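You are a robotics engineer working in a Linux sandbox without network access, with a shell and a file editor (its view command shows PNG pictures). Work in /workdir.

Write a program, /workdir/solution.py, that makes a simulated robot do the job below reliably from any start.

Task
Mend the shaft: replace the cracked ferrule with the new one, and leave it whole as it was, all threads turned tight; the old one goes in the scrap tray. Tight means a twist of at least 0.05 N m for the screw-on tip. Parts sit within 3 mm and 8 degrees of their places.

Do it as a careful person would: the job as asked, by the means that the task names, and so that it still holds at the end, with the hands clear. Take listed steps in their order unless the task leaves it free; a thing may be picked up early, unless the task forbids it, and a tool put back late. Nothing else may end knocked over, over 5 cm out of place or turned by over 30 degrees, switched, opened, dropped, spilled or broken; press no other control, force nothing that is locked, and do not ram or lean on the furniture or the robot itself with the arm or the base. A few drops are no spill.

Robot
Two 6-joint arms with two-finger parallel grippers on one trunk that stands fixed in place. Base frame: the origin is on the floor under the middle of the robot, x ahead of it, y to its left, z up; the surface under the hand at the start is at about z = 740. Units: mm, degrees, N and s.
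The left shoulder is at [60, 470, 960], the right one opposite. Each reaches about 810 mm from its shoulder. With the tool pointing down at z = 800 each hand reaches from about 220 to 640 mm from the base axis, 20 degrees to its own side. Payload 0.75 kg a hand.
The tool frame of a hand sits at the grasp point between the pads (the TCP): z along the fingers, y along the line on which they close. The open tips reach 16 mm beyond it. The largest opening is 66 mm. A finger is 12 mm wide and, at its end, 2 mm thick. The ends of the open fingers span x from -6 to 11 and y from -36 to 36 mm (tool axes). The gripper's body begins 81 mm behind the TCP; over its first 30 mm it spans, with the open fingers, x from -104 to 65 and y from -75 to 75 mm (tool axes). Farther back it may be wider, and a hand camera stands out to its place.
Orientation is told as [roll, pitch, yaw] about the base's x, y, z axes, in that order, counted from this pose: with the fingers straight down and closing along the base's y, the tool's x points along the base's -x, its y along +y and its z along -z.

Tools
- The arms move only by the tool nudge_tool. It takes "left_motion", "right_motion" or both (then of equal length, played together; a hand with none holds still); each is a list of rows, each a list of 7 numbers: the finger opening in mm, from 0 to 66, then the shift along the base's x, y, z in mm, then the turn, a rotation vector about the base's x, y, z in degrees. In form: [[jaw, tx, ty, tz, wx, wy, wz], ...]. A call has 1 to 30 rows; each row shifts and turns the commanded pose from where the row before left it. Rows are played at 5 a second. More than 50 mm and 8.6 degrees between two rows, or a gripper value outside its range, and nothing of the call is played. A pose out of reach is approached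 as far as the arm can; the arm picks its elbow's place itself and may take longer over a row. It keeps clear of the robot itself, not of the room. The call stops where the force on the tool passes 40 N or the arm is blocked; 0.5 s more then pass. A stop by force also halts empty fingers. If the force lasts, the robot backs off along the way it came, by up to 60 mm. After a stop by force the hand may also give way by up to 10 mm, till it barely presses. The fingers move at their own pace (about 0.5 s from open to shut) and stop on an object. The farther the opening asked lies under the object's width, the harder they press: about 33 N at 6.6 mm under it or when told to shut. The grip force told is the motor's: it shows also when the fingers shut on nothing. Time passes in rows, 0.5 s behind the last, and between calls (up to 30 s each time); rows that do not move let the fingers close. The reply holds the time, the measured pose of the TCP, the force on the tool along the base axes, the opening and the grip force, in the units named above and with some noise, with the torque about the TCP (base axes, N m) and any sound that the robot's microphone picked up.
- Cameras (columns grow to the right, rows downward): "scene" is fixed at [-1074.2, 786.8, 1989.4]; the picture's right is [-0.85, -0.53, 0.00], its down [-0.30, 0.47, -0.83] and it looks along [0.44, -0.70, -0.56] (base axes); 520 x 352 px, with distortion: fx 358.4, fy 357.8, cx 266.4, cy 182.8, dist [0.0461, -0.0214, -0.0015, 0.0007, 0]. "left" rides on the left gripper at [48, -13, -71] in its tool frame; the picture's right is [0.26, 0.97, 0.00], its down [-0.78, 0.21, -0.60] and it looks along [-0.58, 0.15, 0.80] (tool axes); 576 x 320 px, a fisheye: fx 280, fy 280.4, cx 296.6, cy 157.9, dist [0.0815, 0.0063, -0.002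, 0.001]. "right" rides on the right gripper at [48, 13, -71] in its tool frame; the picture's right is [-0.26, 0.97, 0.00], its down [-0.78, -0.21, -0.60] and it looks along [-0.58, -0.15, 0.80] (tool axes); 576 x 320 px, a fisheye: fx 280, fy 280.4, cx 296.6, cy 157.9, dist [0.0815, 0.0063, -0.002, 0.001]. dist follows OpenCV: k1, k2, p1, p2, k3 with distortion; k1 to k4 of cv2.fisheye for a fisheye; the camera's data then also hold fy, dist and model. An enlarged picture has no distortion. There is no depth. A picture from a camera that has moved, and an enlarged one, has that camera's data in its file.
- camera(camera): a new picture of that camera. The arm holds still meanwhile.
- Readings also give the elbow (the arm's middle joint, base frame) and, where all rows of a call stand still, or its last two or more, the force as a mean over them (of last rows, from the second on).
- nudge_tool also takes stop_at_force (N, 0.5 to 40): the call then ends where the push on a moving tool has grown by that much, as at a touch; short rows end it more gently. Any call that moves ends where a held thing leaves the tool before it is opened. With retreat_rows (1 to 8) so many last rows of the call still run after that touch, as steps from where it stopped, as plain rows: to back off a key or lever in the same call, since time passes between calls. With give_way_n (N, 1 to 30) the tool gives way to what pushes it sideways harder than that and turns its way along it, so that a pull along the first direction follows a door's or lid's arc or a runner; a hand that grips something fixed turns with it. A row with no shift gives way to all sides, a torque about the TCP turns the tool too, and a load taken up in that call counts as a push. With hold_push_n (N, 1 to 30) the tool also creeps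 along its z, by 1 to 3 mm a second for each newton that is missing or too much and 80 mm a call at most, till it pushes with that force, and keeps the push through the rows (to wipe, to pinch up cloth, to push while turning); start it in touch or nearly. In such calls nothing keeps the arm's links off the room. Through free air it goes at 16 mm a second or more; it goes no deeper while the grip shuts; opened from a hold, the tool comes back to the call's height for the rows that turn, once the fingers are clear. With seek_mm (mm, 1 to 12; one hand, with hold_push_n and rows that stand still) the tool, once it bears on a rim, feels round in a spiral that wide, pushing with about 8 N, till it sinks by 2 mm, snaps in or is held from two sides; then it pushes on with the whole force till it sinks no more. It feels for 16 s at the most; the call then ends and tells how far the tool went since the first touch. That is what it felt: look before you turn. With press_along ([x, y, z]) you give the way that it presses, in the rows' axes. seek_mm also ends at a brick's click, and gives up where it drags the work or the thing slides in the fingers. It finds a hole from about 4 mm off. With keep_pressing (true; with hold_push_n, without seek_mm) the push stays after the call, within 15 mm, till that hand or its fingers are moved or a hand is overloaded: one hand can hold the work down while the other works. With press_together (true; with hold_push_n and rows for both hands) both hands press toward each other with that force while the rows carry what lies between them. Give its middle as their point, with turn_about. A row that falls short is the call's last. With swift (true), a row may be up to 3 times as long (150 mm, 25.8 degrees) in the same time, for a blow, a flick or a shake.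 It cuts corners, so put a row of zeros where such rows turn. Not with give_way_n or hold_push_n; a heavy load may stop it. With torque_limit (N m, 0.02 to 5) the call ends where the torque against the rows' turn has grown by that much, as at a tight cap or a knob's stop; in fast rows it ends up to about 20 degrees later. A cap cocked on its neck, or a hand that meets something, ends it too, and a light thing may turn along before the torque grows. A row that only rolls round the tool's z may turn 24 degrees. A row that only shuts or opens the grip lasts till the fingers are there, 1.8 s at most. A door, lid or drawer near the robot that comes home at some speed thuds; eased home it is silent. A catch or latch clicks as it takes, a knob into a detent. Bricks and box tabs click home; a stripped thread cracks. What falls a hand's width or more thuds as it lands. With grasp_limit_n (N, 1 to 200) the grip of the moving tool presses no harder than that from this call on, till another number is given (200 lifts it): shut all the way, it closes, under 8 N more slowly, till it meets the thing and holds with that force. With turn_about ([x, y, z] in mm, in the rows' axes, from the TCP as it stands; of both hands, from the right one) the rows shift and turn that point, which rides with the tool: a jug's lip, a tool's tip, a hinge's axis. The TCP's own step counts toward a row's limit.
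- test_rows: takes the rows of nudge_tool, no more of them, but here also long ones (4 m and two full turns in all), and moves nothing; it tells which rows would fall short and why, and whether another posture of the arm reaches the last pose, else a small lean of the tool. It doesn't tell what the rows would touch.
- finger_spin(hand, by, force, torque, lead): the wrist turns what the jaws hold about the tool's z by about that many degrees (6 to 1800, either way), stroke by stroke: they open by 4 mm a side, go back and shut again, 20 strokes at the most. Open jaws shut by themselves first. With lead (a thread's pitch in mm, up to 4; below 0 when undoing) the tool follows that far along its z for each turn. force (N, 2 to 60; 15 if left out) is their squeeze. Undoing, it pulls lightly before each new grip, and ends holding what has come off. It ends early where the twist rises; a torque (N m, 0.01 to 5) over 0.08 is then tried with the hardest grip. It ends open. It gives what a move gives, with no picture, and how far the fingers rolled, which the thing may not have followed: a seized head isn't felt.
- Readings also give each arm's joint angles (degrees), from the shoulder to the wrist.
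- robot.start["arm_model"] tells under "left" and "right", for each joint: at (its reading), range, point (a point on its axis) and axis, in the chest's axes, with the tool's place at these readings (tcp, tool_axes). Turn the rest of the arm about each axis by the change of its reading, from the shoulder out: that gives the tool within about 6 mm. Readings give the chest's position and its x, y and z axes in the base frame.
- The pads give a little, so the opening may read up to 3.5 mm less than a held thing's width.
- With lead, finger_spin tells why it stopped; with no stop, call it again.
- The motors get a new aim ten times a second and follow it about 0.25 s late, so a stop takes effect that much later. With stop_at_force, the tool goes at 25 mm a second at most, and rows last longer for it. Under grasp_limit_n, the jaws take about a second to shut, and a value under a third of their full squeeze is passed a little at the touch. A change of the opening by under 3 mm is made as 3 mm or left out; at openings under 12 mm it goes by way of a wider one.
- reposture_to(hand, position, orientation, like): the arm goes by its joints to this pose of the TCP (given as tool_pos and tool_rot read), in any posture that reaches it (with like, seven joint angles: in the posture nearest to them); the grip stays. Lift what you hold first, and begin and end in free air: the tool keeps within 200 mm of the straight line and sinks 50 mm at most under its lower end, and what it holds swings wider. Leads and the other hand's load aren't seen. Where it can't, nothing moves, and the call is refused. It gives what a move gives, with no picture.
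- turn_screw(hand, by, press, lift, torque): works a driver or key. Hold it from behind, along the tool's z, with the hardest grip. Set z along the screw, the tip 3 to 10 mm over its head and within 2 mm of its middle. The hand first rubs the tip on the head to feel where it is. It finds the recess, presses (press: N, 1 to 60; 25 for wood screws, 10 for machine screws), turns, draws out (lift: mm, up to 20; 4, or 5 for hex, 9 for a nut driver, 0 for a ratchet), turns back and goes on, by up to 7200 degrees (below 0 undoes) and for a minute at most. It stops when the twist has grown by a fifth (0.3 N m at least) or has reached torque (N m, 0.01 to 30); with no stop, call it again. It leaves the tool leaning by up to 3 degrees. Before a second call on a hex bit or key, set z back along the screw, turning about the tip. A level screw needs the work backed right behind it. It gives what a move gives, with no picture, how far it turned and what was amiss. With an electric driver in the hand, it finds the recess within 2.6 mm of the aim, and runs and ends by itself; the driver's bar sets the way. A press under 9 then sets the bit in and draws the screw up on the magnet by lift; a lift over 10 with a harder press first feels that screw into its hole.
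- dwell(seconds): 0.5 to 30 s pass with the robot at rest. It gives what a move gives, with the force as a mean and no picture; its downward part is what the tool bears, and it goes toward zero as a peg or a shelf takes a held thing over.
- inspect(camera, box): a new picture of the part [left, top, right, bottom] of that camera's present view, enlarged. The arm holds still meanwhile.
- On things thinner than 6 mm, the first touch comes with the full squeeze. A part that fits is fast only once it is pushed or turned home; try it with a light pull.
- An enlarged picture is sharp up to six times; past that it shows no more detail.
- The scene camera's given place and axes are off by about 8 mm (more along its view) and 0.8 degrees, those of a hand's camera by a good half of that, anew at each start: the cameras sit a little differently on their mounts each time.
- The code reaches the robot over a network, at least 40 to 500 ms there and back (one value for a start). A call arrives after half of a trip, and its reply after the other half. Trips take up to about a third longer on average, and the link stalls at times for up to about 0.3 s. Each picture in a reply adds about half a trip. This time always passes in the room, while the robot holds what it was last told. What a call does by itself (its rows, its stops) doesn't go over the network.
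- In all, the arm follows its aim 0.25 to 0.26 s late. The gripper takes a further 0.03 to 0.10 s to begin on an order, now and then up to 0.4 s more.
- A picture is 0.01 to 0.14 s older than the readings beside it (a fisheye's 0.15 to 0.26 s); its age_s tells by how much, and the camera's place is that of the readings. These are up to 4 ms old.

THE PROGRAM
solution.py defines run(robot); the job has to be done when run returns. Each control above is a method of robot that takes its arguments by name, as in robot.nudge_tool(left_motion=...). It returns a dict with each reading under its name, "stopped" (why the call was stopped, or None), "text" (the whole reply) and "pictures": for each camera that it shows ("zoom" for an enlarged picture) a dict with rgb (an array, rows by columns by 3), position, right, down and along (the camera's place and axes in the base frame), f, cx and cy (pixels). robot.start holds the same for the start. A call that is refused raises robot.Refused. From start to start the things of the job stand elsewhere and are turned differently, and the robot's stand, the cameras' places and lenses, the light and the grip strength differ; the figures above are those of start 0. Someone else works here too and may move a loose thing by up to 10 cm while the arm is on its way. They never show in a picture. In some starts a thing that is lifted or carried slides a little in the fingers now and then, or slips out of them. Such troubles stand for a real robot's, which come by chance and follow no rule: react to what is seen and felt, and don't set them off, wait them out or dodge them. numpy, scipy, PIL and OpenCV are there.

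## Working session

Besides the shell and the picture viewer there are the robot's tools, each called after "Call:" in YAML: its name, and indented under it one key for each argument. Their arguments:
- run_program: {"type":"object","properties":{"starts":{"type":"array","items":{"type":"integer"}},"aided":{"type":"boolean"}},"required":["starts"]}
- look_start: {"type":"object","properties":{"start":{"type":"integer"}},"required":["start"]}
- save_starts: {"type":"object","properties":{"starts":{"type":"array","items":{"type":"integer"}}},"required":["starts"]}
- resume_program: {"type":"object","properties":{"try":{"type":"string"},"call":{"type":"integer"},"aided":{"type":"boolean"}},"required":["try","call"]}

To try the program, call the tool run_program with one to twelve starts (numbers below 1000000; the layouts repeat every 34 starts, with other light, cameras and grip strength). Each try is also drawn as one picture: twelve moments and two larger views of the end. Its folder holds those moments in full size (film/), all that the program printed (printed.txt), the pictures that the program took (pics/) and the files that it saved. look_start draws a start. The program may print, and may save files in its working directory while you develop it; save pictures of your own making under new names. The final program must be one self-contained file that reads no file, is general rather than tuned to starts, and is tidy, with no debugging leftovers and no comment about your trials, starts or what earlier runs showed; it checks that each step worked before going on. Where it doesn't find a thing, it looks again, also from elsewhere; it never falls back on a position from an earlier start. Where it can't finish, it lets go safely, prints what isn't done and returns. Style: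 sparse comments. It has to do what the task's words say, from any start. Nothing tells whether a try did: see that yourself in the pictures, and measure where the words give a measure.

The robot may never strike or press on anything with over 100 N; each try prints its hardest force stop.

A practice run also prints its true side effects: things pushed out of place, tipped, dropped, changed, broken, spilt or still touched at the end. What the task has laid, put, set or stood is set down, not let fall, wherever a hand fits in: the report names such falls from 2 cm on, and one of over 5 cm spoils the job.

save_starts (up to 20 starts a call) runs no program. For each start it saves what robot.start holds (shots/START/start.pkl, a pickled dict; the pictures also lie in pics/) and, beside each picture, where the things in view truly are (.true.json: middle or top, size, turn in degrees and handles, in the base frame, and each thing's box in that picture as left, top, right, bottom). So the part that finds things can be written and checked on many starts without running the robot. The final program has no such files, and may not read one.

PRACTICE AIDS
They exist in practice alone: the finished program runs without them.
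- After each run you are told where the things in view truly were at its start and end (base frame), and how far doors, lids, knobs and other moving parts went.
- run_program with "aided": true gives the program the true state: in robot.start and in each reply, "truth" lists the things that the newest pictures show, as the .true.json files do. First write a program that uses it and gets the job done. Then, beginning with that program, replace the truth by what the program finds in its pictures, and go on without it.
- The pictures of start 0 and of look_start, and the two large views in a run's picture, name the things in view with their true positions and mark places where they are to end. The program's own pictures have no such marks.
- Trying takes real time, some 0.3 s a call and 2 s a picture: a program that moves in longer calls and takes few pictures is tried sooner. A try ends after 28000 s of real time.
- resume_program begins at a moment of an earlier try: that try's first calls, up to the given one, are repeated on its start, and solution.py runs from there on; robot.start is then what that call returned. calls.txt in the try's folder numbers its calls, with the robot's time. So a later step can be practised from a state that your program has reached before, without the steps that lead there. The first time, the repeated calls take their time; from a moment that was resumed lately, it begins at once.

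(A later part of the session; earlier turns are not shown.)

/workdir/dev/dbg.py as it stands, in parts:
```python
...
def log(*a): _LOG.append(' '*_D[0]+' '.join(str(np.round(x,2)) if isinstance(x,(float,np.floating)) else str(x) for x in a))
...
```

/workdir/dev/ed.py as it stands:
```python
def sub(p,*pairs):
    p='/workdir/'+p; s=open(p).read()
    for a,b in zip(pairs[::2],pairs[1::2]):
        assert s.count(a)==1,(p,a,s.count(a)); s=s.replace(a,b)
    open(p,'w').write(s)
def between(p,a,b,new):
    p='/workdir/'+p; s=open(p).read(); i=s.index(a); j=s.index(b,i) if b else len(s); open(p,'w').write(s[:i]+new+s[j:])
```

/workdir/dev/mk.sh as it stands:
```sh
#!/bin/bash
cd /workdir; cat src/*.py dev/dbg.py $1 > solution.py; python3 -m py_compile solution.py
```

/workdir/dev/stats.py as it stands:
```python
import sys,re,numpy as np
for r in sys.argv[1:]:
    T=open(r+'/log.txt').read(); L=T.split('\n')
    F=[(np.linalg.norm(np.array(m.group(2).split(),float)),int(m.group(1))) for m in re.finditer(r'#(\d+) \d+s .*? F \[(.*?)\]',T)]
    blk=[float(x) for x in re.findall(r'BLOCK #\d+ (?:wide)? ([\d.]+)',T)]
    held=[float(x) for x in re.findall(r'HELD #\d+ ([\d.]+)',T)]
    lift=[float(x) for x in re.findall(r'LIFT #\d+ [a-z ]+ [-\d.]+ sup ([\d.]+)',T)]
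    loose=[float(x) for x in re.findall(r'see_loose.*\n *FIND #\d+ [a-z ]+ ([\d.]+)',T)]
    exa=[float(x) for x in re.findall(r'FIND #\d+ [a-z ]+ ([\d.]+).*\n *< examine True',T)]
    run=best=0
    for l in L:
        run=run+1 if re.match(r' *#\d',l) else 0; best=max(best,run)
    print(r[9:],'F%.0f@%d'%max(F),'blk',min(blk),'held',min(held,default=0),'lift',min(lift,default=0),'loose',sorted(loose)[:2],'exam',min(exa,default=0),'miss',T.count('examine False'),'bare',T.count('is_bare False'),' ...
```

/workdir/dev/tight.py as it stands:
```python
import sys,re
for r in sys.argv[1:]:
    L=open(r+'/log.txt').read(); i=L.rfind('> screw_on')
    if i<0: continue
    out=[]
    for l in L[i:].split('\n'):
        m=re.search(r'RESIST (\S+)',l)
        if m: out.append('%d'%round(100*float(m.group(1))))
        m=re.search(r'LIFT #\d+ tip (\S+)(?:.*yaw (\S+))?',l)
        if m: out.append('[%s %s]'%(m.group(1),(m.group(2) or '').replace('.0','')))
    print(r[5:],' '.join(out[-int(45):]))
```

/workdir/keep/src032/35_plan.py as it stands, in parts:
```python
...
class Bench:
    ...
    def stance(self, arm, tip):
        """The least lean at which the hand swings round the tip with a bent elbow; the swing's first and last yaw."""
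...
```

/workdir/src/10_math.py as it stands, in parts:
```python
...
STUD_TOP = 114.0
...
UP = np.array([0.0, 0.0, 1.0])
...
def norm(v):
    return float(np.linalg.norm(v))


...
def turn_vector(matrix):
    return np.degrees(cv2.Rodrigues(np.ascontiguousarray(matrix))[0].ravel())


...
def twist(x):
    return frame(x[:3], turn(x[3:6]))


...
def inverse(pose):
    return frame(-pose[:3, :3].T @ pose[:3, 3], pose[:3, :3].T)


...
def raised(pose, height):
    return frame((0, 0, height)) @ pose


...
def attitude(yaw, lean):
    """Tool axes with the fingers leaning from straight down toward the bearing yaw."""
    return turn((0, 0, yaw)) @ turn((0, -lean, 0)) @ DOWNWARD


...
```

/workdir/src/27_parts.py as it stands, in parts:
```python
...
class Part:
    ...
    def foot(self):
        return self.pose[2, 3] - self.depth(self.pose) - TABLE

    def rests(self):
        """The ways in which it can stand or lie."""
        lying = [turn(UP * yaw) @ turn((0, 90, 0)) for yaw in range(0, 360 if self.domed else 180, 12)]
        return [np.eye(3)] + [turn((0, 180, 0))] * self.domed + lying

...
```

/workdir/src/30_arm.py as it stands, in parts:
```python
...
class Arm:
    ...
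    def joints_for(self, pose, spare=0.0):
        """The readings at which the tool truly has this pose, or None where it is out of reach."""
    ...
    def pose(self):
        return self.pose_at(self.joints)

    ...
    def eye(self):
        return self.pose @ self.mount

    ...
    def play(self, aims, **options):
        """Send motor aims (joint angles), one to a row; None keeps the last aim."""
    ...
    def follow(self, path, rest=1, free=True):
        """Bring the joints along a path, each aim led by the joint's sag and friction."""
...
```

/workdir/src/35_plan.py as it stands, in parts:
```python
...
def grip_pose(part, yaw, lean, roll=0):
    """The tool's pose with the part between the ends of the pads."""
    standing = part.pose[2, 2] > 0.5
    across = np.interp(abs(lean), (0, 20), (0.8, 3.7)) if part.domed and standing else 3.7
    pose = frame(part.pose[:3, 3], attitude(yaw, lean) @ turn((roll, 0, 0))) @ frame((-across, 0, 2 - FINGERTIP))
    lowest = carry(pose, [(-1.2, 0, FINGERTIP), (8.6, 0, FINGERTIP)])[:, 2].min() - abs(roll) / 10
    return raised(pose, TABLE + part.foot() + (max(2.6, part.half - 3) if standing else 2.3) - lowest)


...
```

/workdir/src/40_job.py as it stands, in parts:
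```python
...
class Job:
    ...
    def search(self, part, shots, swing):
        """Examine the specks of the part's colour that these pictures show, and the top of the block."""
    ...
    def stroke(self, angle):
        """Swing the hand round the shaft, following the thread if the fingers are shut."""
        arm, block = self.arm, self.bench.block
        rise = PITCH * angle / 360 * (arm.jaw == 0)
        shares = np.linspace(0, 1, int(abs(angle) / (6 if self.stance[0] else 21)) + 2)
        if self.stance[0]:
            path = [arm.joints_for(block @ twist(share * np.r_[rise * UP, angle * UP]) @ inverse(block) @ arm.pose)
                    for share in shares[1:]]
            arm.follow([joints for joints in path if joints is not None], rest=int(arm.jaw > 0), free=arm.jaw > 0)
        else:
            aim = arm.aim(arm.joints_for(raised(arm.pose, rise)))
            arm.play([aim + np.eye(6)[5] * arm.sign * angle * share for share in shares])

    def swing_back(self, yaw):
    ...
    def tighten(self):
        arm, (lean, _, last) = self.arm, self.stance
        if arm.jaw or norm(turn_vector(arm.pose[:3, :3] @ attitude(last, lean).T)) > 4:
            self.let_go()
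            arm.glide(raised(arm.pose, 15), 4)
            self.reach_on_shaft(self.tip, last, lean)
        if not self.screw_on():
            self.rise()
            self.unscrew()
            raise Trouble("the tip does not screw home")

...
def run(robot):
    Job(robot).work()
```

```bash
cd /workdir && python3 - <<'EOF'
import glob,re,numpy as np
N={}
for f in sorted(glob.glob('runs/*/log.txt')):
    L=open(f).read().split('\n'); run=f.split('/')[1]
    if int(run[:3])<20: continue
    last=None; hold=None
    for i,l in enumerate(L):
        l=re.sub(' +',' ',l)
        m=re.search(r'(HOLD|HELD #\d+ [\d.]+) \[(.*?)\] (\S+)',l)
        if m:
            v=np.array(m[2].split(),float)
            if m[1]!='HOLD' and last is not None and np.linalg.norm(v-last[0])>3.2: print('   slide',run,m[1],last[0],last[1],'->',v,m[3])
            last=(v,m[3])
        if 'slipped out' in l and 'TROUBLE' in l:
            p=re.sub(' +',' ',L[i-1]); print(run,l.strip()[12:24],last[0],last[1],re.search(r'#\d+',p)[0],re.search(r'\[.*?\]',p)[0])
EOF
```

```text
   slide 023_start0 HELD #233 0.68 [-0.83  0.   12.79] 5.89 -> [-0.54 -0.06  9.02] 8.92
026_start6 collar slipp [ 3.04  0.04 13.49] 9.2 #160 [-105.32 14.07 33.44]
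028_start6 tip slipped  [ 0.3   0.04 12.62] 1.18 #103 [52.27 95.38 41.86]
   slide 030_start2 HELD #98 0.83 [-1.21  0.   13.99] -0.01 -> [ 0.63  0.07 11.35] 0.94
   slide 031_start16 HELD #298 0.78 [ 1.19 -0.02 10.96] 0.79 -> [ 1.83 -0.05 15.39] 1.95
031_start18 collar slipp [ 3.98  0.11 13.8 ] 10.87 #133 [ -13.39 -124.95 30.24]
   slide 031_start21 HELD #296 0.6 [ 3.68 -0.11 15.73] 39.04 -> [ 1.77  0.36 18.4 ] 37.55
031_start24 collar slipp [ 4.16  0.   15.24] 12.09 #249 [ 46.79 91.99 143.69]
032_start22 tip slipped  [ 1.04 -0.02 11.99] 0.52 #104 [ 35.15 124.88 155.82]
032_start22 collar slipp [ 4.58  0.   16.27] 10.05 #144 [ 3.23 -2.93 123.44]
032_start22 cracked ferr [ 7.680e+00 -1.000e-02  1.368e+01] 44.15 #196 [ 18.63 -180.54 51.44]
032_start22 collar slipp [ 3.79  0.   16.65] 11.78 #292 [52.37 94.39 64.13]
032_start22 tip slipped  [ 5.35 -0.12 16.51] -135.51 #374 [-15.75 137.25 155.4 ]
032_start22 tip slipped  [ 6.29 -0.27 14.54] 25.94 #458 [ 3.6 -4.71 153.14]
032_start25 collar slipp [ 4.33  0.13 15.58] 8.94 #135 [ -22.36 -112.97 155.76]
032_start25 collar slipp [ 3.43 -0.   14.9 ] 11.75 #254 [ -31.3 -178.48 97.5 ]
032_start25 tip slipped  [ 3.05  0.02 12.84] 0.66 #331 [-43.83 35.82 155.78]
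   slide 032_start25 HELD #542 0.69 [ 4.08 -0.08 13.56] 60.3 -> [7.18 0.19 8.19] 60.17
032_start27 tip slipped  [ 0.9   0.08 14.42] -1.31 #100 [-32.93 11.28 154.1 ]
   slide 032_start28 HELD #103 0.92 [-1.57  0.   14.33] -0.12 -> [ 1.73 -0.03 11.69] 0.79
032_start28 collar slipp [ 4.39  0.   15.61] 10.05 #126 [ 4.11 -4.77 117.04]
   slide 032_start28 HELD #174 0.65 [ 4.18  0.   16.63] 35.16 -> [ 8.95 -0.36 19.5 ] 33.61
032_start28 collar slipp [ 4.610e+00 -1.000e-02  1.577e+01] 11.31 #254 [-17.58 5.48 154.62]
032_start29 collar slipp [ 4.16  0.02 15.11] 14.39 #133 [ 52.26 99.78 155.7 ]
032_start29 new ferrule  [ 4.64 -0.08 15.94] 24.64 #234 [ 3.39 -3.48 112.05]
032_start29 collar slipp [ 4.1  -0.03 14.96] 13.36 #260 [ 11.36 15.51 153.73]
032_start29 tip slipped  [ 0.94 -0.   13.83] 0.06 #334 [-104.1 -31.45 135.46]
032_start30 tip slipped  [ 0.67  0.13 12.53] 0.47 #105 [-108.98 8.73 112.81]
032_start30 new ferrule  [ 3.45 -0.   13.02] 11.91 #253 [-147.81 51.55 80.88]
032_start31 collar slipp [ 3.56  0.07 14.87] 15.47 #145 [-83.51 -1.26 52.11]
032_start31 cracked ferr [ 3.43  0.   12.93] 9.92 #184 [ 2.7 -3.3 107.43]
032_start31 tip slipped  [ 0.88  0.07 12.26] 1.16 #324 [-59.19 14.38 154.39]
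   slide 032_start32 HELD #173 0.61 [ 5.08  0.   13.59] 10.17 -> [ 6.6  -0.03 21.13] 12.75
032_start32 new ferrule  [ 3.67 -0.03 14.23] 12.76 #398 [ 15.89 -113.64 152.93]
033_start14 tip slipped  [ 3.61 -0.07 14.73] 17.34 #148 [ 3.15 3.62 162.06]
033_start14 collar slipp [ 3.8  -0.02 15.4 ] 10.1 #187 [ -0.35 -3.16 158.41]
033_start19 tip slipped  [-0.    0.18 14.13] -0.67 #110 [ -5.54 1.09 157.78]
033_start19 collar slipp [ 3.22  0.1  14.14] 9.9 #152 [ 8.8 -8.4 170.86]
033_start19 new ferrule  [ 3.34  0.04 14.72] 12.63 #246 [ 5.69 -0.51 154.16]
033_start21 collar slipp [ 3.77  0.02 14.91] 10.04 #182 [ 4.07 -1.74 153.86]
033_start21 cracked ferr [ 5.65 -0.02 14.47] 40.16 #224 [ -6.65 -13.1 155.94]
   slide 033_start21 HELD #472 0.49 [ 4.49  0.   14.81] -119.75 -> [ 3.04  0.56 18.92] -107.91
033_start21 new ferrule  [ 4.53  0.06 14.2 ] 13.23 #605 [ 10.31 -5.58 155.39]
033_start3 tip slipped  [ 4.45  0.17 15.18] 17.37 #201 [ 2.48 -1.28 157.02]
033_start3 cracked ferr [2.960e+00 1.000e-02 1.378e+01] 25.06 #286 [ 9.34 3.63 153.5 ]
033_start3 collar slipp [ 3.1   0.05 14.68] 11.79 #435 [ 7.19 -4.85 153.87]
033_start33 tip slipped  [ 3.36 -0.14 15.52] 17.21 #152 [ 4.68 5.95 166.78]
033_start7 collar slipp [ 3.89  0.03 15.4 ] 9.97 #127 [ 12.35 1.08 162.3 ]
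033_start7 collar slipp [ 4.05  0.03 16.35] 19.91 #255 [ -4.16 3.45 157.01]
033_start7 tip slipped  [ 0.28  0.13 11.77] -0.5 #332 [ 5.1 -4.64 163.1 ]
   slide 034_start1 HELD #274 0.7 [ 4.24 -0.   14.17] -44.79 -> [ 0.66 -0.12 18.13] -46.98
034_start1 collar slipp [ 6.92  0.04 16.76] 44.44 #398 [-80.44 17.19 154.77]
034_start11 tip slipped  [ 3.49  0.   13.82] 70.08 #281 [ 59.01 -89.8 152.42]
   slide 034_start23 HELD #271 0.81 [ 1.77 -0.   12.58] 104.8 -> [ 6.11 -0.02 11.95] 102.95
   slide 034_start23 HELD #378 0.44 [ 4.41  0.   13.5 ] 120.07 -> [ 9.69 -0.5   8.75] 117.62
035_start14 tip slipped  [ 2.96 -0.08 14.26] 17.34 #151 [ 15.95 2.63 169.67]
035_start14 new ferrule  [ 4.13 -0.04 15.03] 35.02 #262 [ 3.89 2.96 158.26]
035_start14 collar slipp [ 3.46 -0.02 14.51] 12.09 #287 [ 5.36 3.46 155.2 ]
035_start19 tip slipped  [ 0.22  0.2  13.64] -0.66 #107 [ 8.49 1.97 169.27]
035_start19 new ferrule  [ 3.790e+00 -1.000e-02  1.395e+01] 11.9 #222 [ 5.1 -2.32 154.56]
035_start19 collar slipp [ 3.8   0.09 15.17] 11.94 #247 [ 4.87 -3.75 154.93]
035_start21 tip slipped  [ 2.44  0.15 13.88] 17.4 #162 [ -1.77 -3.88 157.16]
035_start21 cracked ferr [ 4.77 -0.02 15.08] 40.0 #232 [ -3.09 1.58 158.84]
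035_start21 new ferrule  [ 3.77  0.02 15.05] 11.98 #337 [ 2.53 -5.03 155.62]
035_start21 collar slipp [ 4.31  0.03 15.02] 12.21 #363 [ 10.41 -14.84 156.33]
035_start3 tip slipped  [ 0.57  0.43 17.38] 18.45 #159 [ -2.84 -6.14 160.97]
035_start33 tip slipped  [ 4.61 -0.13 16.27] 17.64 #147 [ -0.69 3.22 157.07]
035_start33 cracked ferr [ 3.42 -0.05 14.59] 9.86 #213 [ -2.23 -1.38 157.36]
035_start33 new ferrule  [ 4.6  -0.07 15.18] 30.35 #318 [ 4.14 4.34 158.58]
035_start33 collar slipp [ 3.14 -0.07 13.79] 12.22 #343 [ 11.85 -1.68 155.27]
035_start5 tip slipped  [ 0.21  0.13 11.64] -0.83 #103 [ -8.45 -11.18 160.62]
035_start5 collar slipp [ 3.49  0.03 14.69] 10.76 #143 [ 6.95 0.99 157.9 ]
035_start5 new ferrule  [ 5.39  0.02 15.59] 12.41 #230 [ 16.64 -12.3 154.7 ]
037_start14 collar slipp [ 6.100e+00 -1.000e-02  1.644e+01] 10.35 #182 [ 12.49 14.08 169.62]
037_start14 cracked ferr [ 1.9  -0.06 13.48] 10.96 #241 [ 0.62 0.18 156.14]
037_start14 new ferrule  [ 5.3  -0.   14.95] 35.29 #306 [ 4.21 -1.39 155.09]
037_start14 collar slipp [4.960e+00 1.000e-02 1.649e+01] 29.74 #522 [ 11.23 -9.88 152.6 ]
037_start19 cracked ferr [ 3.65  0.03 13.73] 25.01 #160 [ -1.05 -4.39 156.69]
037_start19 new ferrule  [ 3.37  0.05 14.54] 12.21 #288 [ 11.99 8.66 154.72]
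037_start19 tip slipped  [ 0.18  0.2  12.37] -0.27 #473 [ -4.06 4.6 144.46]
037_start21 tip slipped  [ 1.94  0.16 14.78] 17.22 #159 [ -7.57 2.84 158.72]
037_start21 collar slipp [ 4.52  0.02 15.72] 12.33 #311 [ 3.58 -3.8 154.77]
037_start21 tip slipped  [ 5.08  0.08 14.68] 17.81 #426 [ -2.62 8.91 141.69]
037_start33 tip slipped  [ 4.67 -0.12 16.02] 16.89 #147 [ 5.04 5.48 166.04]
037_start33 collar slipp [ 3.45 -0.07 15.38] 9.84 #186 [ 13.36 10.21 170.41]
037_start33 new ferrule  [ 4.740e+00 -1.000e-02  1.486e+01] 30.31 #281 [ 6.89 0.06 156.57]
037_start33 tip slipped  [ 4.22 -0.18 15.48] 17.49 #555 [ -4.7 -1.9 146.03]
038_start108 tip slipped  [ 0.69  0.15 13.59] -0.59 #111 [-108.89 -17.78 56.66]
   slide 038_start127 HELD #306 0.79 [ 0.58 -0.08 13.05] -0.34 -> [ 0.35 -0.07 17.01] -0.15
038_start132 tip slipped  [ 0.07 -0.19 12.97] -0.64 #109 [-109.15 12.61 24.74]
   slide 039_start102 HELD #323 0.73 [ 5.03 -0.   13.75] 18.3 -> [ 1.98  0.16 14.78] 17.08
   slide 043_start154 HELD #114 0.71 [ 0.18 -0.08 13.37] -0.55 -> [ 0.44 -0.04 17.82] -0.75
   slide 045_start200 HELD #103 0.91 [-2.46  0.   16.62] -0.35 -> [ 1.4  -0.06 14.41] -0.07
   slide 045_start201 HELD #99 0.9 [-1.68 -0.   13.08] -0.3 -> [ 1.64  0.11 11.34] -0.08
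   slide 045_start202 HELD #94 0.89 [-1.82  0.   15.  ] -0.52 -> [ 1.05 -0.06 12.79] -0.12
045_start202 tip slipped  [ 1.05 -0.06 12.79] -0.12 #98 [ 3.66 -108.85 70.38]
   slide 052_start226 HELD #110 0.98 [-3.02  0.   15.25] -0.62 -> [ 1.11  0.2  13.43] -0.35
   slide 052_start230 HELD #101 0.96 [-1.3  0.  15. ] 0.07 -> [ 1.12  0.11 12.33] -0.72
052_start232 tip slipped  [ 1.07  0.   12.18] 0.14 #271 [-101.26 39.42 126.93]
   slide 052_start232 HELD #336 0.71 [ 4.44 -0.   14.74] -44.97 -> [ 1.69  0.02 16.41] -46.12
052_start232 tip slipped  [ 1.69  0.02 16.41] -46.12 #339 [ 26.93 113.53 155.57]
052_start232 tip slipped  [ 1.05 -0.   12.71] 0.02 #429 [-101.83 38.62 96.77]
```

```bash
cd /workdir && python3 - <<'EOF'
import sys; sys.path.insert(0,'dev')
from ed import sub
sub('src/27_parts.py',
'''    def rests(self):''','''    def is_threaded(self):
        """Whether it is the tip, with half its thread or more on the stud."""
        return self.domed and self.mounted and self.foot() < (self.seat + STUD_TOP) / 2

    def rests(self):''')
sub('src/35_plan.py',
'''    """The tool's pose with the part between the ends of the pads."""
''','''    """The tool's pose with the part between the ends of the pads; a tip that is to be spun, on the wrist's axis."""
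''',
'''if part.domed and standing else 3.7''','''if part.is_threaded() else 3.7''')
sub('src/40_job.py',
'''        shares = np.linspace(0, 1, int(abs(angle) / (6 if self.stance[0] else 21)) + 2)
        if self.stance[0]:
            path = [arm.joints_for(block @ twist(share * np.r_[rise * UP, angle * UP]) @ inverse(block) @ arm.pose)
                    for share in shares[1:]]
            arm.follow([joints for joints in path if joints is not None], rest=int(arm.jaw > 0), free=arm.jaw > 0)
        else:
            aim = arm.aim(arm.joints_for(raised(arm.pose, rise)))
            arm.play([aim + np.eye(6)[5] * arm.sign * angle * share for share in shares])
''','''        by_wrist = self.stance[0] == 0 and self.tip.is_threaded()
        shares = np.linspace(0, 1, int(abs(angle) / (21 if by_wrist else 6)) + 2)
        if by_wrist:
            aim = arm.aim(arm.joints_for(raised(arm.pose, rise)))
            arm.play([aim + np.eye(6)[5] * arm.sign * angle * share for share in shares])
        else:
            path = [arm.joints_for(block @ twist(share * np.r_[rise * UP, angle * UP]) @ inverse(block) @ arm.pose)
                    for share in shares[1:]]
            arm.follow([joints for joints in path if joints is not None], rest=int(arm.jaw > 0), free=arm.jaw > 0)
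''',
'''        if arm.jaw or norm(turn_vector(arm.pose[:3, :3] @ attitude(last, lean).T)) > 4:
''','''        if arm.jaw or self.tip.is_threaded() or norm(turn_vector(arm.pose[:3, :3] @ attitude(last, lean).T)) > 4:
''')
EOF
awk 'length>120' src/*.py; dev/mk.sh
```

```text
(no output)
```

Call:
run_program:
  starts: [266,270,284,264]

```text
start 266: the program ran to its end; ended at 876 s after 439 calls; force stops 0; side effects: none; picture: runs/053_start266/film.png
truly, at the start (base frame, mm): new ferrule middle [516.0, 213.0, 750.0], turned -177.0 degrees; brass collar middle [428.0, 55.0, 844.0], turned -90.0 degrees; screw-on tip middle [428.0, 55.0, 854.0], turned -90.0 degrees; cracked ferrule middle [428.0, 55.0, 830.0], turned -90.0 degrees; scrap top [469.0, -88.0, 744.0], turned -88.0 degrees; tip parts board middle [339.0, 232.0, 747.0], turned -90.0 degrees; green tip tin middle [388.0, 450.0, 749.0], turned -90.0 degrees; scrap tray middle [469.0, -88.0, 752.0], turned -88.0 degrees; ferrule leaflet middle [699.0, 82.0, 873.0], turned -83.0 degrees; card box right side middle [401.0, 552.0, 741.0], turned to 0.0 degrees (shut 90.0, open 0.0); card box right front ear middle [311.0, 552.0, 741.0], turned to -0.0 degrees (shut 90.0, open 0.0)
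truly, at the end (base frame, mm): new ferrule middle [428.0, 55.0, 830.0], turned 164.0 degrees; brass collar middle [428.0, 55.0, 844.0], turned -76.0 degrees; screw-on tip middle [428.0, 55.0, 854.0], turned 144.0 degrees; cracked ferrule middle [477.0, -94.0, 754.0], turned -45.0 degrees; scrap top [470.0, -88.0, 744.0], turned -88.0 degrees; green tip tin middle [388.0, 450.0, 749.0], turned -90.0 degrees; card box right front ear middle [311.0, 552.0, 741.0], turned to -0.0 degrees (shut 90.0, open 0.0); card box right side middle [401.0, 552.0, 741.0], turned to 0.0 degrees (shut 90.0, open 0.0); tip parts board middle [339.0, 232.0, 747.0], turned -90.0 degrees; card box right back ear middle [489.0, 552.0, 741.0], turned to 0.0 degrees (shut 90.0, open 0.0); card box wall top middle [288.0, 660.0, 741.0], turned to -0.0 degrees (shut 90.0, open 0.0); card box front wall middle [313.0, 660.0, 741.0], turned to -0.0 degrees (shut 90.0, open 0.0); card box inner wall middle [264.0, 660.0, 741.0], turned to 0.0 degrees (shut 90.0, open 0.0); card box middle [401.0, 660.0, 741.0], turned -90.0 degrees; card box back wall middle [490.0, 660.0, 741.0], turned to -0.0 degrees (shut 90.0, open 0.0); card box right lid wing middle [575.0, 562.0, 741.0], turned to 0.0 degrees (shut 90.0, open 0.0)
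truly, parts that move: card box right side turns from 90 (shut) to 0 (open) degrees: 0 at the start, 0 to 0 on the way, 0 at the end; card box right front ear turns from 90 (shut) to 0 (open) degrees: -0 at the start, -0 to -0 on the way, -0 at the end; card box right back ear turns from 90 (shut) to 0 (open) degrees: 0 at the start, 0 to 0 on the way, 0 at the end; card box right lid wing turns from 90 (shut) to 0 (open) degrees: 0 at the start, 0 to 0 on the way, 0 at the end; card box back wall turns from 90 (shut) to 0 (open) degrees: -0 at the start, -0 to -0 on the way, -0 at the end; card box wall top turns from 90 (shut) to 0 (open) degrees: -0 at the start, -0 to -0 on the way, -0 at the end; card box front wall turns from 90 (shut) to 0 (open) degrees: -0 at the start, -0 to -0 on the way, -0 at the end; card box inner wall turns from 90 (shut) to 0 (open) degrees: 0 at the start, 0 to 0 on the way, 0 at the end
The shaft is mended and the cracked ferrule is in the scrap tray.
calls 439 sim 875.6 cpu 20

start 270: the program ran to its end; ended at 838 s after 516 calls; force stops 0; side effects: none; picture: runs/053_start270/film.png
truly, at the start (base frame, mm): new ferrule middle [365.0, 84.0, 759.0], turned -58.0 degrees; scrap top [311.0, -143.0, 744.0], turned 90.0 degrees; scrap tray middle [311.0, -143.0, 752.0], turned 90.0 degrees; tip parts board middle [381.0, 135.0, 747.0], turned -94.0 degrees; ferrule leaflet middle [621.0, 21.0, 873.0], turned -88.0 degrees; green tip tin middle [388.0, 350.0, 749.0], turned -90.0 degrees
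truly, at the end (base frame, mm): new ferrule middle [428.0, -45.0, 830.0], turned -92.0 degrees; brass collar middle [428.0, -45.0, 844.0], turned -89.0 degrees; screw-on tip middle [428.0, -45.0, 854.0], turned -6.0 degrees; cracked ferrule middle [312.0, -144.0, 754.0], turned -120.0 degrees; scrap top [311.0, -143.0, 744.0], turned 90.0 degrees; card box right front ear middle [311.0, 452.0, 741.0], turned to -0.0 degrees (shut 90.0, open 0.0); green tip tin middle [388.0, 350.0, 749.0], turned -90.0 degrees; card box right side middle [401.0, 452.0, 741.0], turned to 0.0 degrees (shut 90.0, open 0.0); card box front wall middle [313.0, 560.0, 741.0], turned to -0.0 degrees (shut 90.0, open 0.0); card box wall top middle [288.0, 560.0, 741.0], turned to -0.0 degrees (shut 90.0, open 0.0); card box inner wall middle [264.0, 560.0, 741.0], turned to 0.0 degrees (shut 90.0, open 0.0); card box middle [402.0, 560.0, 741.0], turned -90.0 degrees; scrap tray middle [311.0, -143.0, 752.0], turned 90.0 degrees; tip parts board middle [381.0, 135.0, 747.0], turned -94.0 degrees
truly, parts that move: card box right front ear turns from 90 (shut) to 0 (open) degrees: -0 at the start, -0 to -0 on the way, -0 at the end; card box right side turns from 90 (shut) to 0 (open) degrees: 0 at the start, 0 to 0 on the way, 0 at the end; card box right back ear turns from 90 (shut) to 0 (open) degrees: 0 at the start, 0 to 0 on the way, 0 at the end; card box wall top turns from 90 (shut) to 0 (open) degrees: -0 at the start, -0 to -0 on the way, -0 at the end; card box inner wall turns from 90 (shut) to 0 (open) degrees: 0 at the start, 0 to 0 on the way, 0 at the end; card box front wall turns from 90 (shut) to 0 (open) degrees: -0 at the start, -0 to -0 on the way, -0 at the end;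 card box left front ear turns from 90 (shut) to 0 (open) degrees: -0 at the start, -0 to -0 on the way, -0 at the end; card box back wall turns from 90 (shut) to 0 (open) degrees: -0 at the start, -0 to -0 on the way, -0 at the end
#200 trouble: the new ferrule is no longer where it was
The shaft is mended and the cracked ferrule is in the scrap tray.
calls 516 sim 838.3 cpu 28

start 284: the program ran to its end; ended at 724 s after 426 calls; force stops 0; side effects: none; picture: runs/053_start284/film.png
truly, at the start (base frame, mm): new ferrule middle [451.0, 127.0, 750.0], turned -81.0 degrees; brass collar middle [378.0, 55.0, 844.0], turned -90.0 degrees; screw-on tip middle [378.0, 55.0, 854.0], turned -90.0 degrees; cracked ferrule middle [378.0, 55.0, 830.0], turned -90.0 degrees; scrap top [366.0, -100.0, 744.0], turned -70.0 degrees; tip parts board middle [335.0, 189.0, 747.0], turned -64.0 degrees; scrap tray middle [366.0, -100.0, 752.0], turned -70.0 degrees; green tip tin middle [338.0, 450.0, 749.0], turned -90.0 degrees; ferrule leaflet middle [651.0, 35.0, 873.0], turned -86.0 degrees; card box right side middle [352.0, 552.0, 741.0], turned to 0.0 degrees (shut 90.0, open 0.0); card box right back ear middle [439.0, 552.0, 741.0], turned to 0.0 degrees (shut 90.0, open 0.0); card box right front ear middle [261.0, 552.0, 741.0], turned to -0.0 degrees (shut 90.0, open 0.0)
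truly, at the end (base frame, mm): new ferrule middle [378.0, 55.0, 830.0], turned -66.0 degrees; brass collar middle [378.0, 54.0, 844.0], turned -136.0 degrees; screw-on tip middle [378.0, 55.0, 854.0], turned 126.0 degrees; cracked ferrule middle [372.0, -105.0, 754.0], turned -89.0 degrees; scrap top [366.0, -100.0, 744.0], turned -70.0 degrees; green tip tin middle [338.0, 450.0, 749.0], turned -90.0 degrees; card box right front ear middle [261.0, 552.0, 741.0], turned to -0.0 degrees (shut 90.0, open 0.0); card box right side middle [352.0, 552.0, 741.0], turned to 0.0 degrees (shut 90.0, open 0.0); card box right back ear middle [439.0, 552.0, 741.0], turned to 0.0 degrees (shut 90.0, open 0.0); tip parts board middle [335.0, 189.0, 747.0], turned -64.0 degrees; card box front wall middle [263.0, 660.0, 741.0], turned to -0.0 degrees (shut 90.0, open 0.0); card box wall top middle [238.0, 660.0, 741.0], turned to -0.0 degrees (shut 90.0, open 0.0); card box inner wall middle [214.0, 660.0, 741.0], turned to 0.0 degrees (shut 90.0, open 0.0); card box middle [352.0, 660.0, 741.0], turned -90.0 degrees; card box right lid wing middle [525.0, 562.0, 741.0], turned to 0.0 degrees (shut 90.0, open 0.0); tip press leaflet middle [698.0, -453.0, 1253.0], turned -90.0 degrees
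truly, parts that move: card box right side turns from 90 (shut) to 0 (open) degrees: 0 at the start, 0 to 0 on the way, 0 at the end; card box right back ear turns from 90 (shut) to 0 (open) degrees: 0 at the start, 0 to 0 on the way, 0 at the end; card box right front ear turns from 90 (shut) to 0 (open) degrees: -0 at the start, -0 to -0 on the way, -0 at the end; card box right lid wing turns from 90 (shut) to 0 (open) degrees: 0 at the start, 0 to 0 on the way, 0 at the end; card box front wall turns from 90 (shut) to 0 (open) degrees: -0 at the start, -0 to -0 on the way, -0 at the end; card box wall top turns from 90 (shut) to 0 (open) degrees: -0 at the start, -0 to -0 on the way, -0 at the end; card box inner wall turns from 90 (shut) to 0 (open) degrees: 0 at the start, 0 to 0 on the way, 0 at the end
The shaft is mended and the cracked ferrule is in the scrap tray.
calls 426 sim 723.5 cpu 19

start 264: the program ran to its end; ended at 913 s after 463 calls; force stops 0; side effects: none; picture: runs/053_start264/film.png
truly, at the start (base frame, mm): new ferrule middle [354.0, 98.0, 759.0], turned 163.0 degrees; brass collar middle [428.0, 55.0, 844.0], turned -90.0 degrees; screw-on tip middle [428.0, 55.0, 854.0], turned -90.0 degrees; cracked ferrule middle [428.0, 55.0, 830.0], turned -90.0 degrees; scrap top [387.0, -84.0, 744.0], turned -61.0 degrees; scrap tray middle [387.0, -84.0, 752.0], turned -61.0 degrees; tip parts board middle [292.0, 112.0, 747.0], turned -93.0 degrees; green tip tin middle [388.0, 450.0, 749.0], turned -90.0 degrees; ferrule leaflet middle [705.0, 83.0, 873.0], turned -101.0 degrees
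truly, at the end (base frame, mm): new ferrule middle [428.0, 55.0, 830.0], turned 102.0 degrees; brass collar middle [428.0, 55.0, 844.0], turned -66.0 degrees; screw-on tip middle [428.0, 55.0, 854.0], turned 114.0 degrees; cracked ferrule middle [394.0, -90.0, 754.0], turned -105.0 degrees; scrap top [387.0, -84.0, 744.0], turned -61.0 degrees; card box right front ear middle [311.0, 552.0, 741.0], turned to -0.0 degrees (shut 90.0, open 0.0); card box right side middle [401.0, 552.0, 741.0], turned to 0.0 degrees (shut 90.0, open 0.0); card box inner wall middle [264.0, 660.0, 741.0], turned to 0.0 degrees (shut 90.0, open 0.0); card box wall top middle [288.0, 660.0, 741.0], turned to -0.0 degrees (shut 90.0, open 0.0); card box front wall middle [313.0, 660.0, 741.0], turned to -0.0 degrees (shut 90.0, open 0.0); card box right back ear middle [489.0, 552.0, 741.0], turned to 0.0 degrees (shut 90.0, open 0.0); card box middle [401.0, 660.0, 741.0], turned -90.0 degrees; tip parts board middle [292.0, 112.0, 747.0], turned -93.0 degrees
truly, parts that move: card box right side turns from 90 (shut) to 0 (open) degrees: 0 at the start, 0 to 0 on the way, 0 at the end; card box right back ear turns from 90 (shut) to 0 (open) degrees: 0 at the start, 0 to 0 on the way, 0 at the end; card box right front ear turns from 90 (shut) to 0 (open) degrees: -0 at the start, -0 to -0 on the way, -0 at the end; card box right lid wing turns from 90 (shut) to 0 (open) degrees: 0 at the start, 0 to 0 on the way, 0 at the end; card box inner wall turns from 90 (shut) to 0 (open) degrees: 0 at the start, 0 to 0 on the way, 0 at the end; card box wall top turns from 90 (shut) to 0 (open) degrees: -0 at the start, -0 to -0 on the way, -0 at the end; card box front wall turns from 90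 (shut) to 0 (open) degrees: -0 at the start, -0 to -0 on the way, -0 at the end
#246 trouble: the collar is no longer where it was
The shaft is mended and the cracked ferrule is in the scrap tray.
calls 463 sim 913.1 cpu 23
```

```bash
cd /workdir && ls runs | tail -5 && python3 dev/stats.py runs/053_* ; python3 dev/tight.py runs/053_*; wc -l src/*.py
```

```text
052_start255
053_start264
053_start266
053_start270
053_start284
start264 F12@230 blk 0.82 held 0.86 lift 0.83 loose [0.04, 0.92] exam 0.8 miss 3 bare 0 run 10 low ['-0.0', '0.3', '6.9', '-0.5', '-0.3'] chk ['0.2', '-0.1', '-0.2']
start266 F12@228 blk 0.76 held 0.77 lift 0.84 loose [0.9, 0.91] exam 0.82 miss 0 bare 0 run 8 low ['-0.5', '-0.6', '-0.3', '-0.2', '-3.6'] chk ['0.2', '-0.2', '-0.2']
start270 F10@119 blk 0.83 held 0.72 lift 0.84 loose [0.15, 0.88] exam 0.82 miss 4 bare 0 run 8 low ['-1.1', '-0.9', '-1.5', '0.5', '0.3', '-2.2'] chk ['0.2', '-0.2', '-0.2']
start284 F11@223 blk 0.74 held 0.77 lift 0.58 loose [0.75, 0.87] exam 0.83 miss 0 bare 0 run 8 low ['-0.7', '0.2', '-1.6', '0.2', '-1.1', '-1.9', '-0.0'] chk ['0.2', '-0.1', '-0.2']
053_start264 0 3 [3.35 ] 1 [2.81 ] -2 [2.18 ] -1 [1.71 ] 2 [1.17 ] -3 -2 2 1 -2 2 -1 1 0 1 -2 -2 [0.59 ] 0 2 2 0 6 4 2 -1 -1 -2 2 2 2 [0.18 ] 3 13 13 6 13 12 [-0.27 ]
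053_start266 [1.51 ] 1 -1 1 2 1 2 2 -1 3 0 1 2 [0.97 ] -2 1 4 0 0 5 3 -1 2 2 -3 -1 [0.51 ] 1 -1 -1 1 -2 4 -2 -4 1 0 0 6 [0.09 ] 10 13 11 11 [-0.29 ]
053_start270 -1 1 0 3 -1 -1 5 0 1 1 -2 -1 [0.73 ] -2 -1 2 -1 2 -2 4 3 -2 1 4 1 [0.25 ] 4 1 2 0 -2 -1 3 5 2 2 3 1 [-0.36 ] 5 8 10 14 12 [-0.29 ]
053_start284 -3 0 -1 [3.37 ] 1 [2.91 ] 4 [2.29 ] 2 [1.67 ] 2 [1.14 ] 2 0 -1 0 -2 2 4 -2 0 0 0 2 [0.6 ] 1 0 1 0 -1 -1 2 3 2 4 1 0 [0.1 ] 1 8 14 14 9 14 [-0.28 ]
  121 src/10_math.py
  227 src/20_vision.py
  120 src/25_bench.py
  113 src/27_parts.py
  266 src/30_arm.py
  176 src/35_plan.py
  668 src/40_job.py
 1691 total
```

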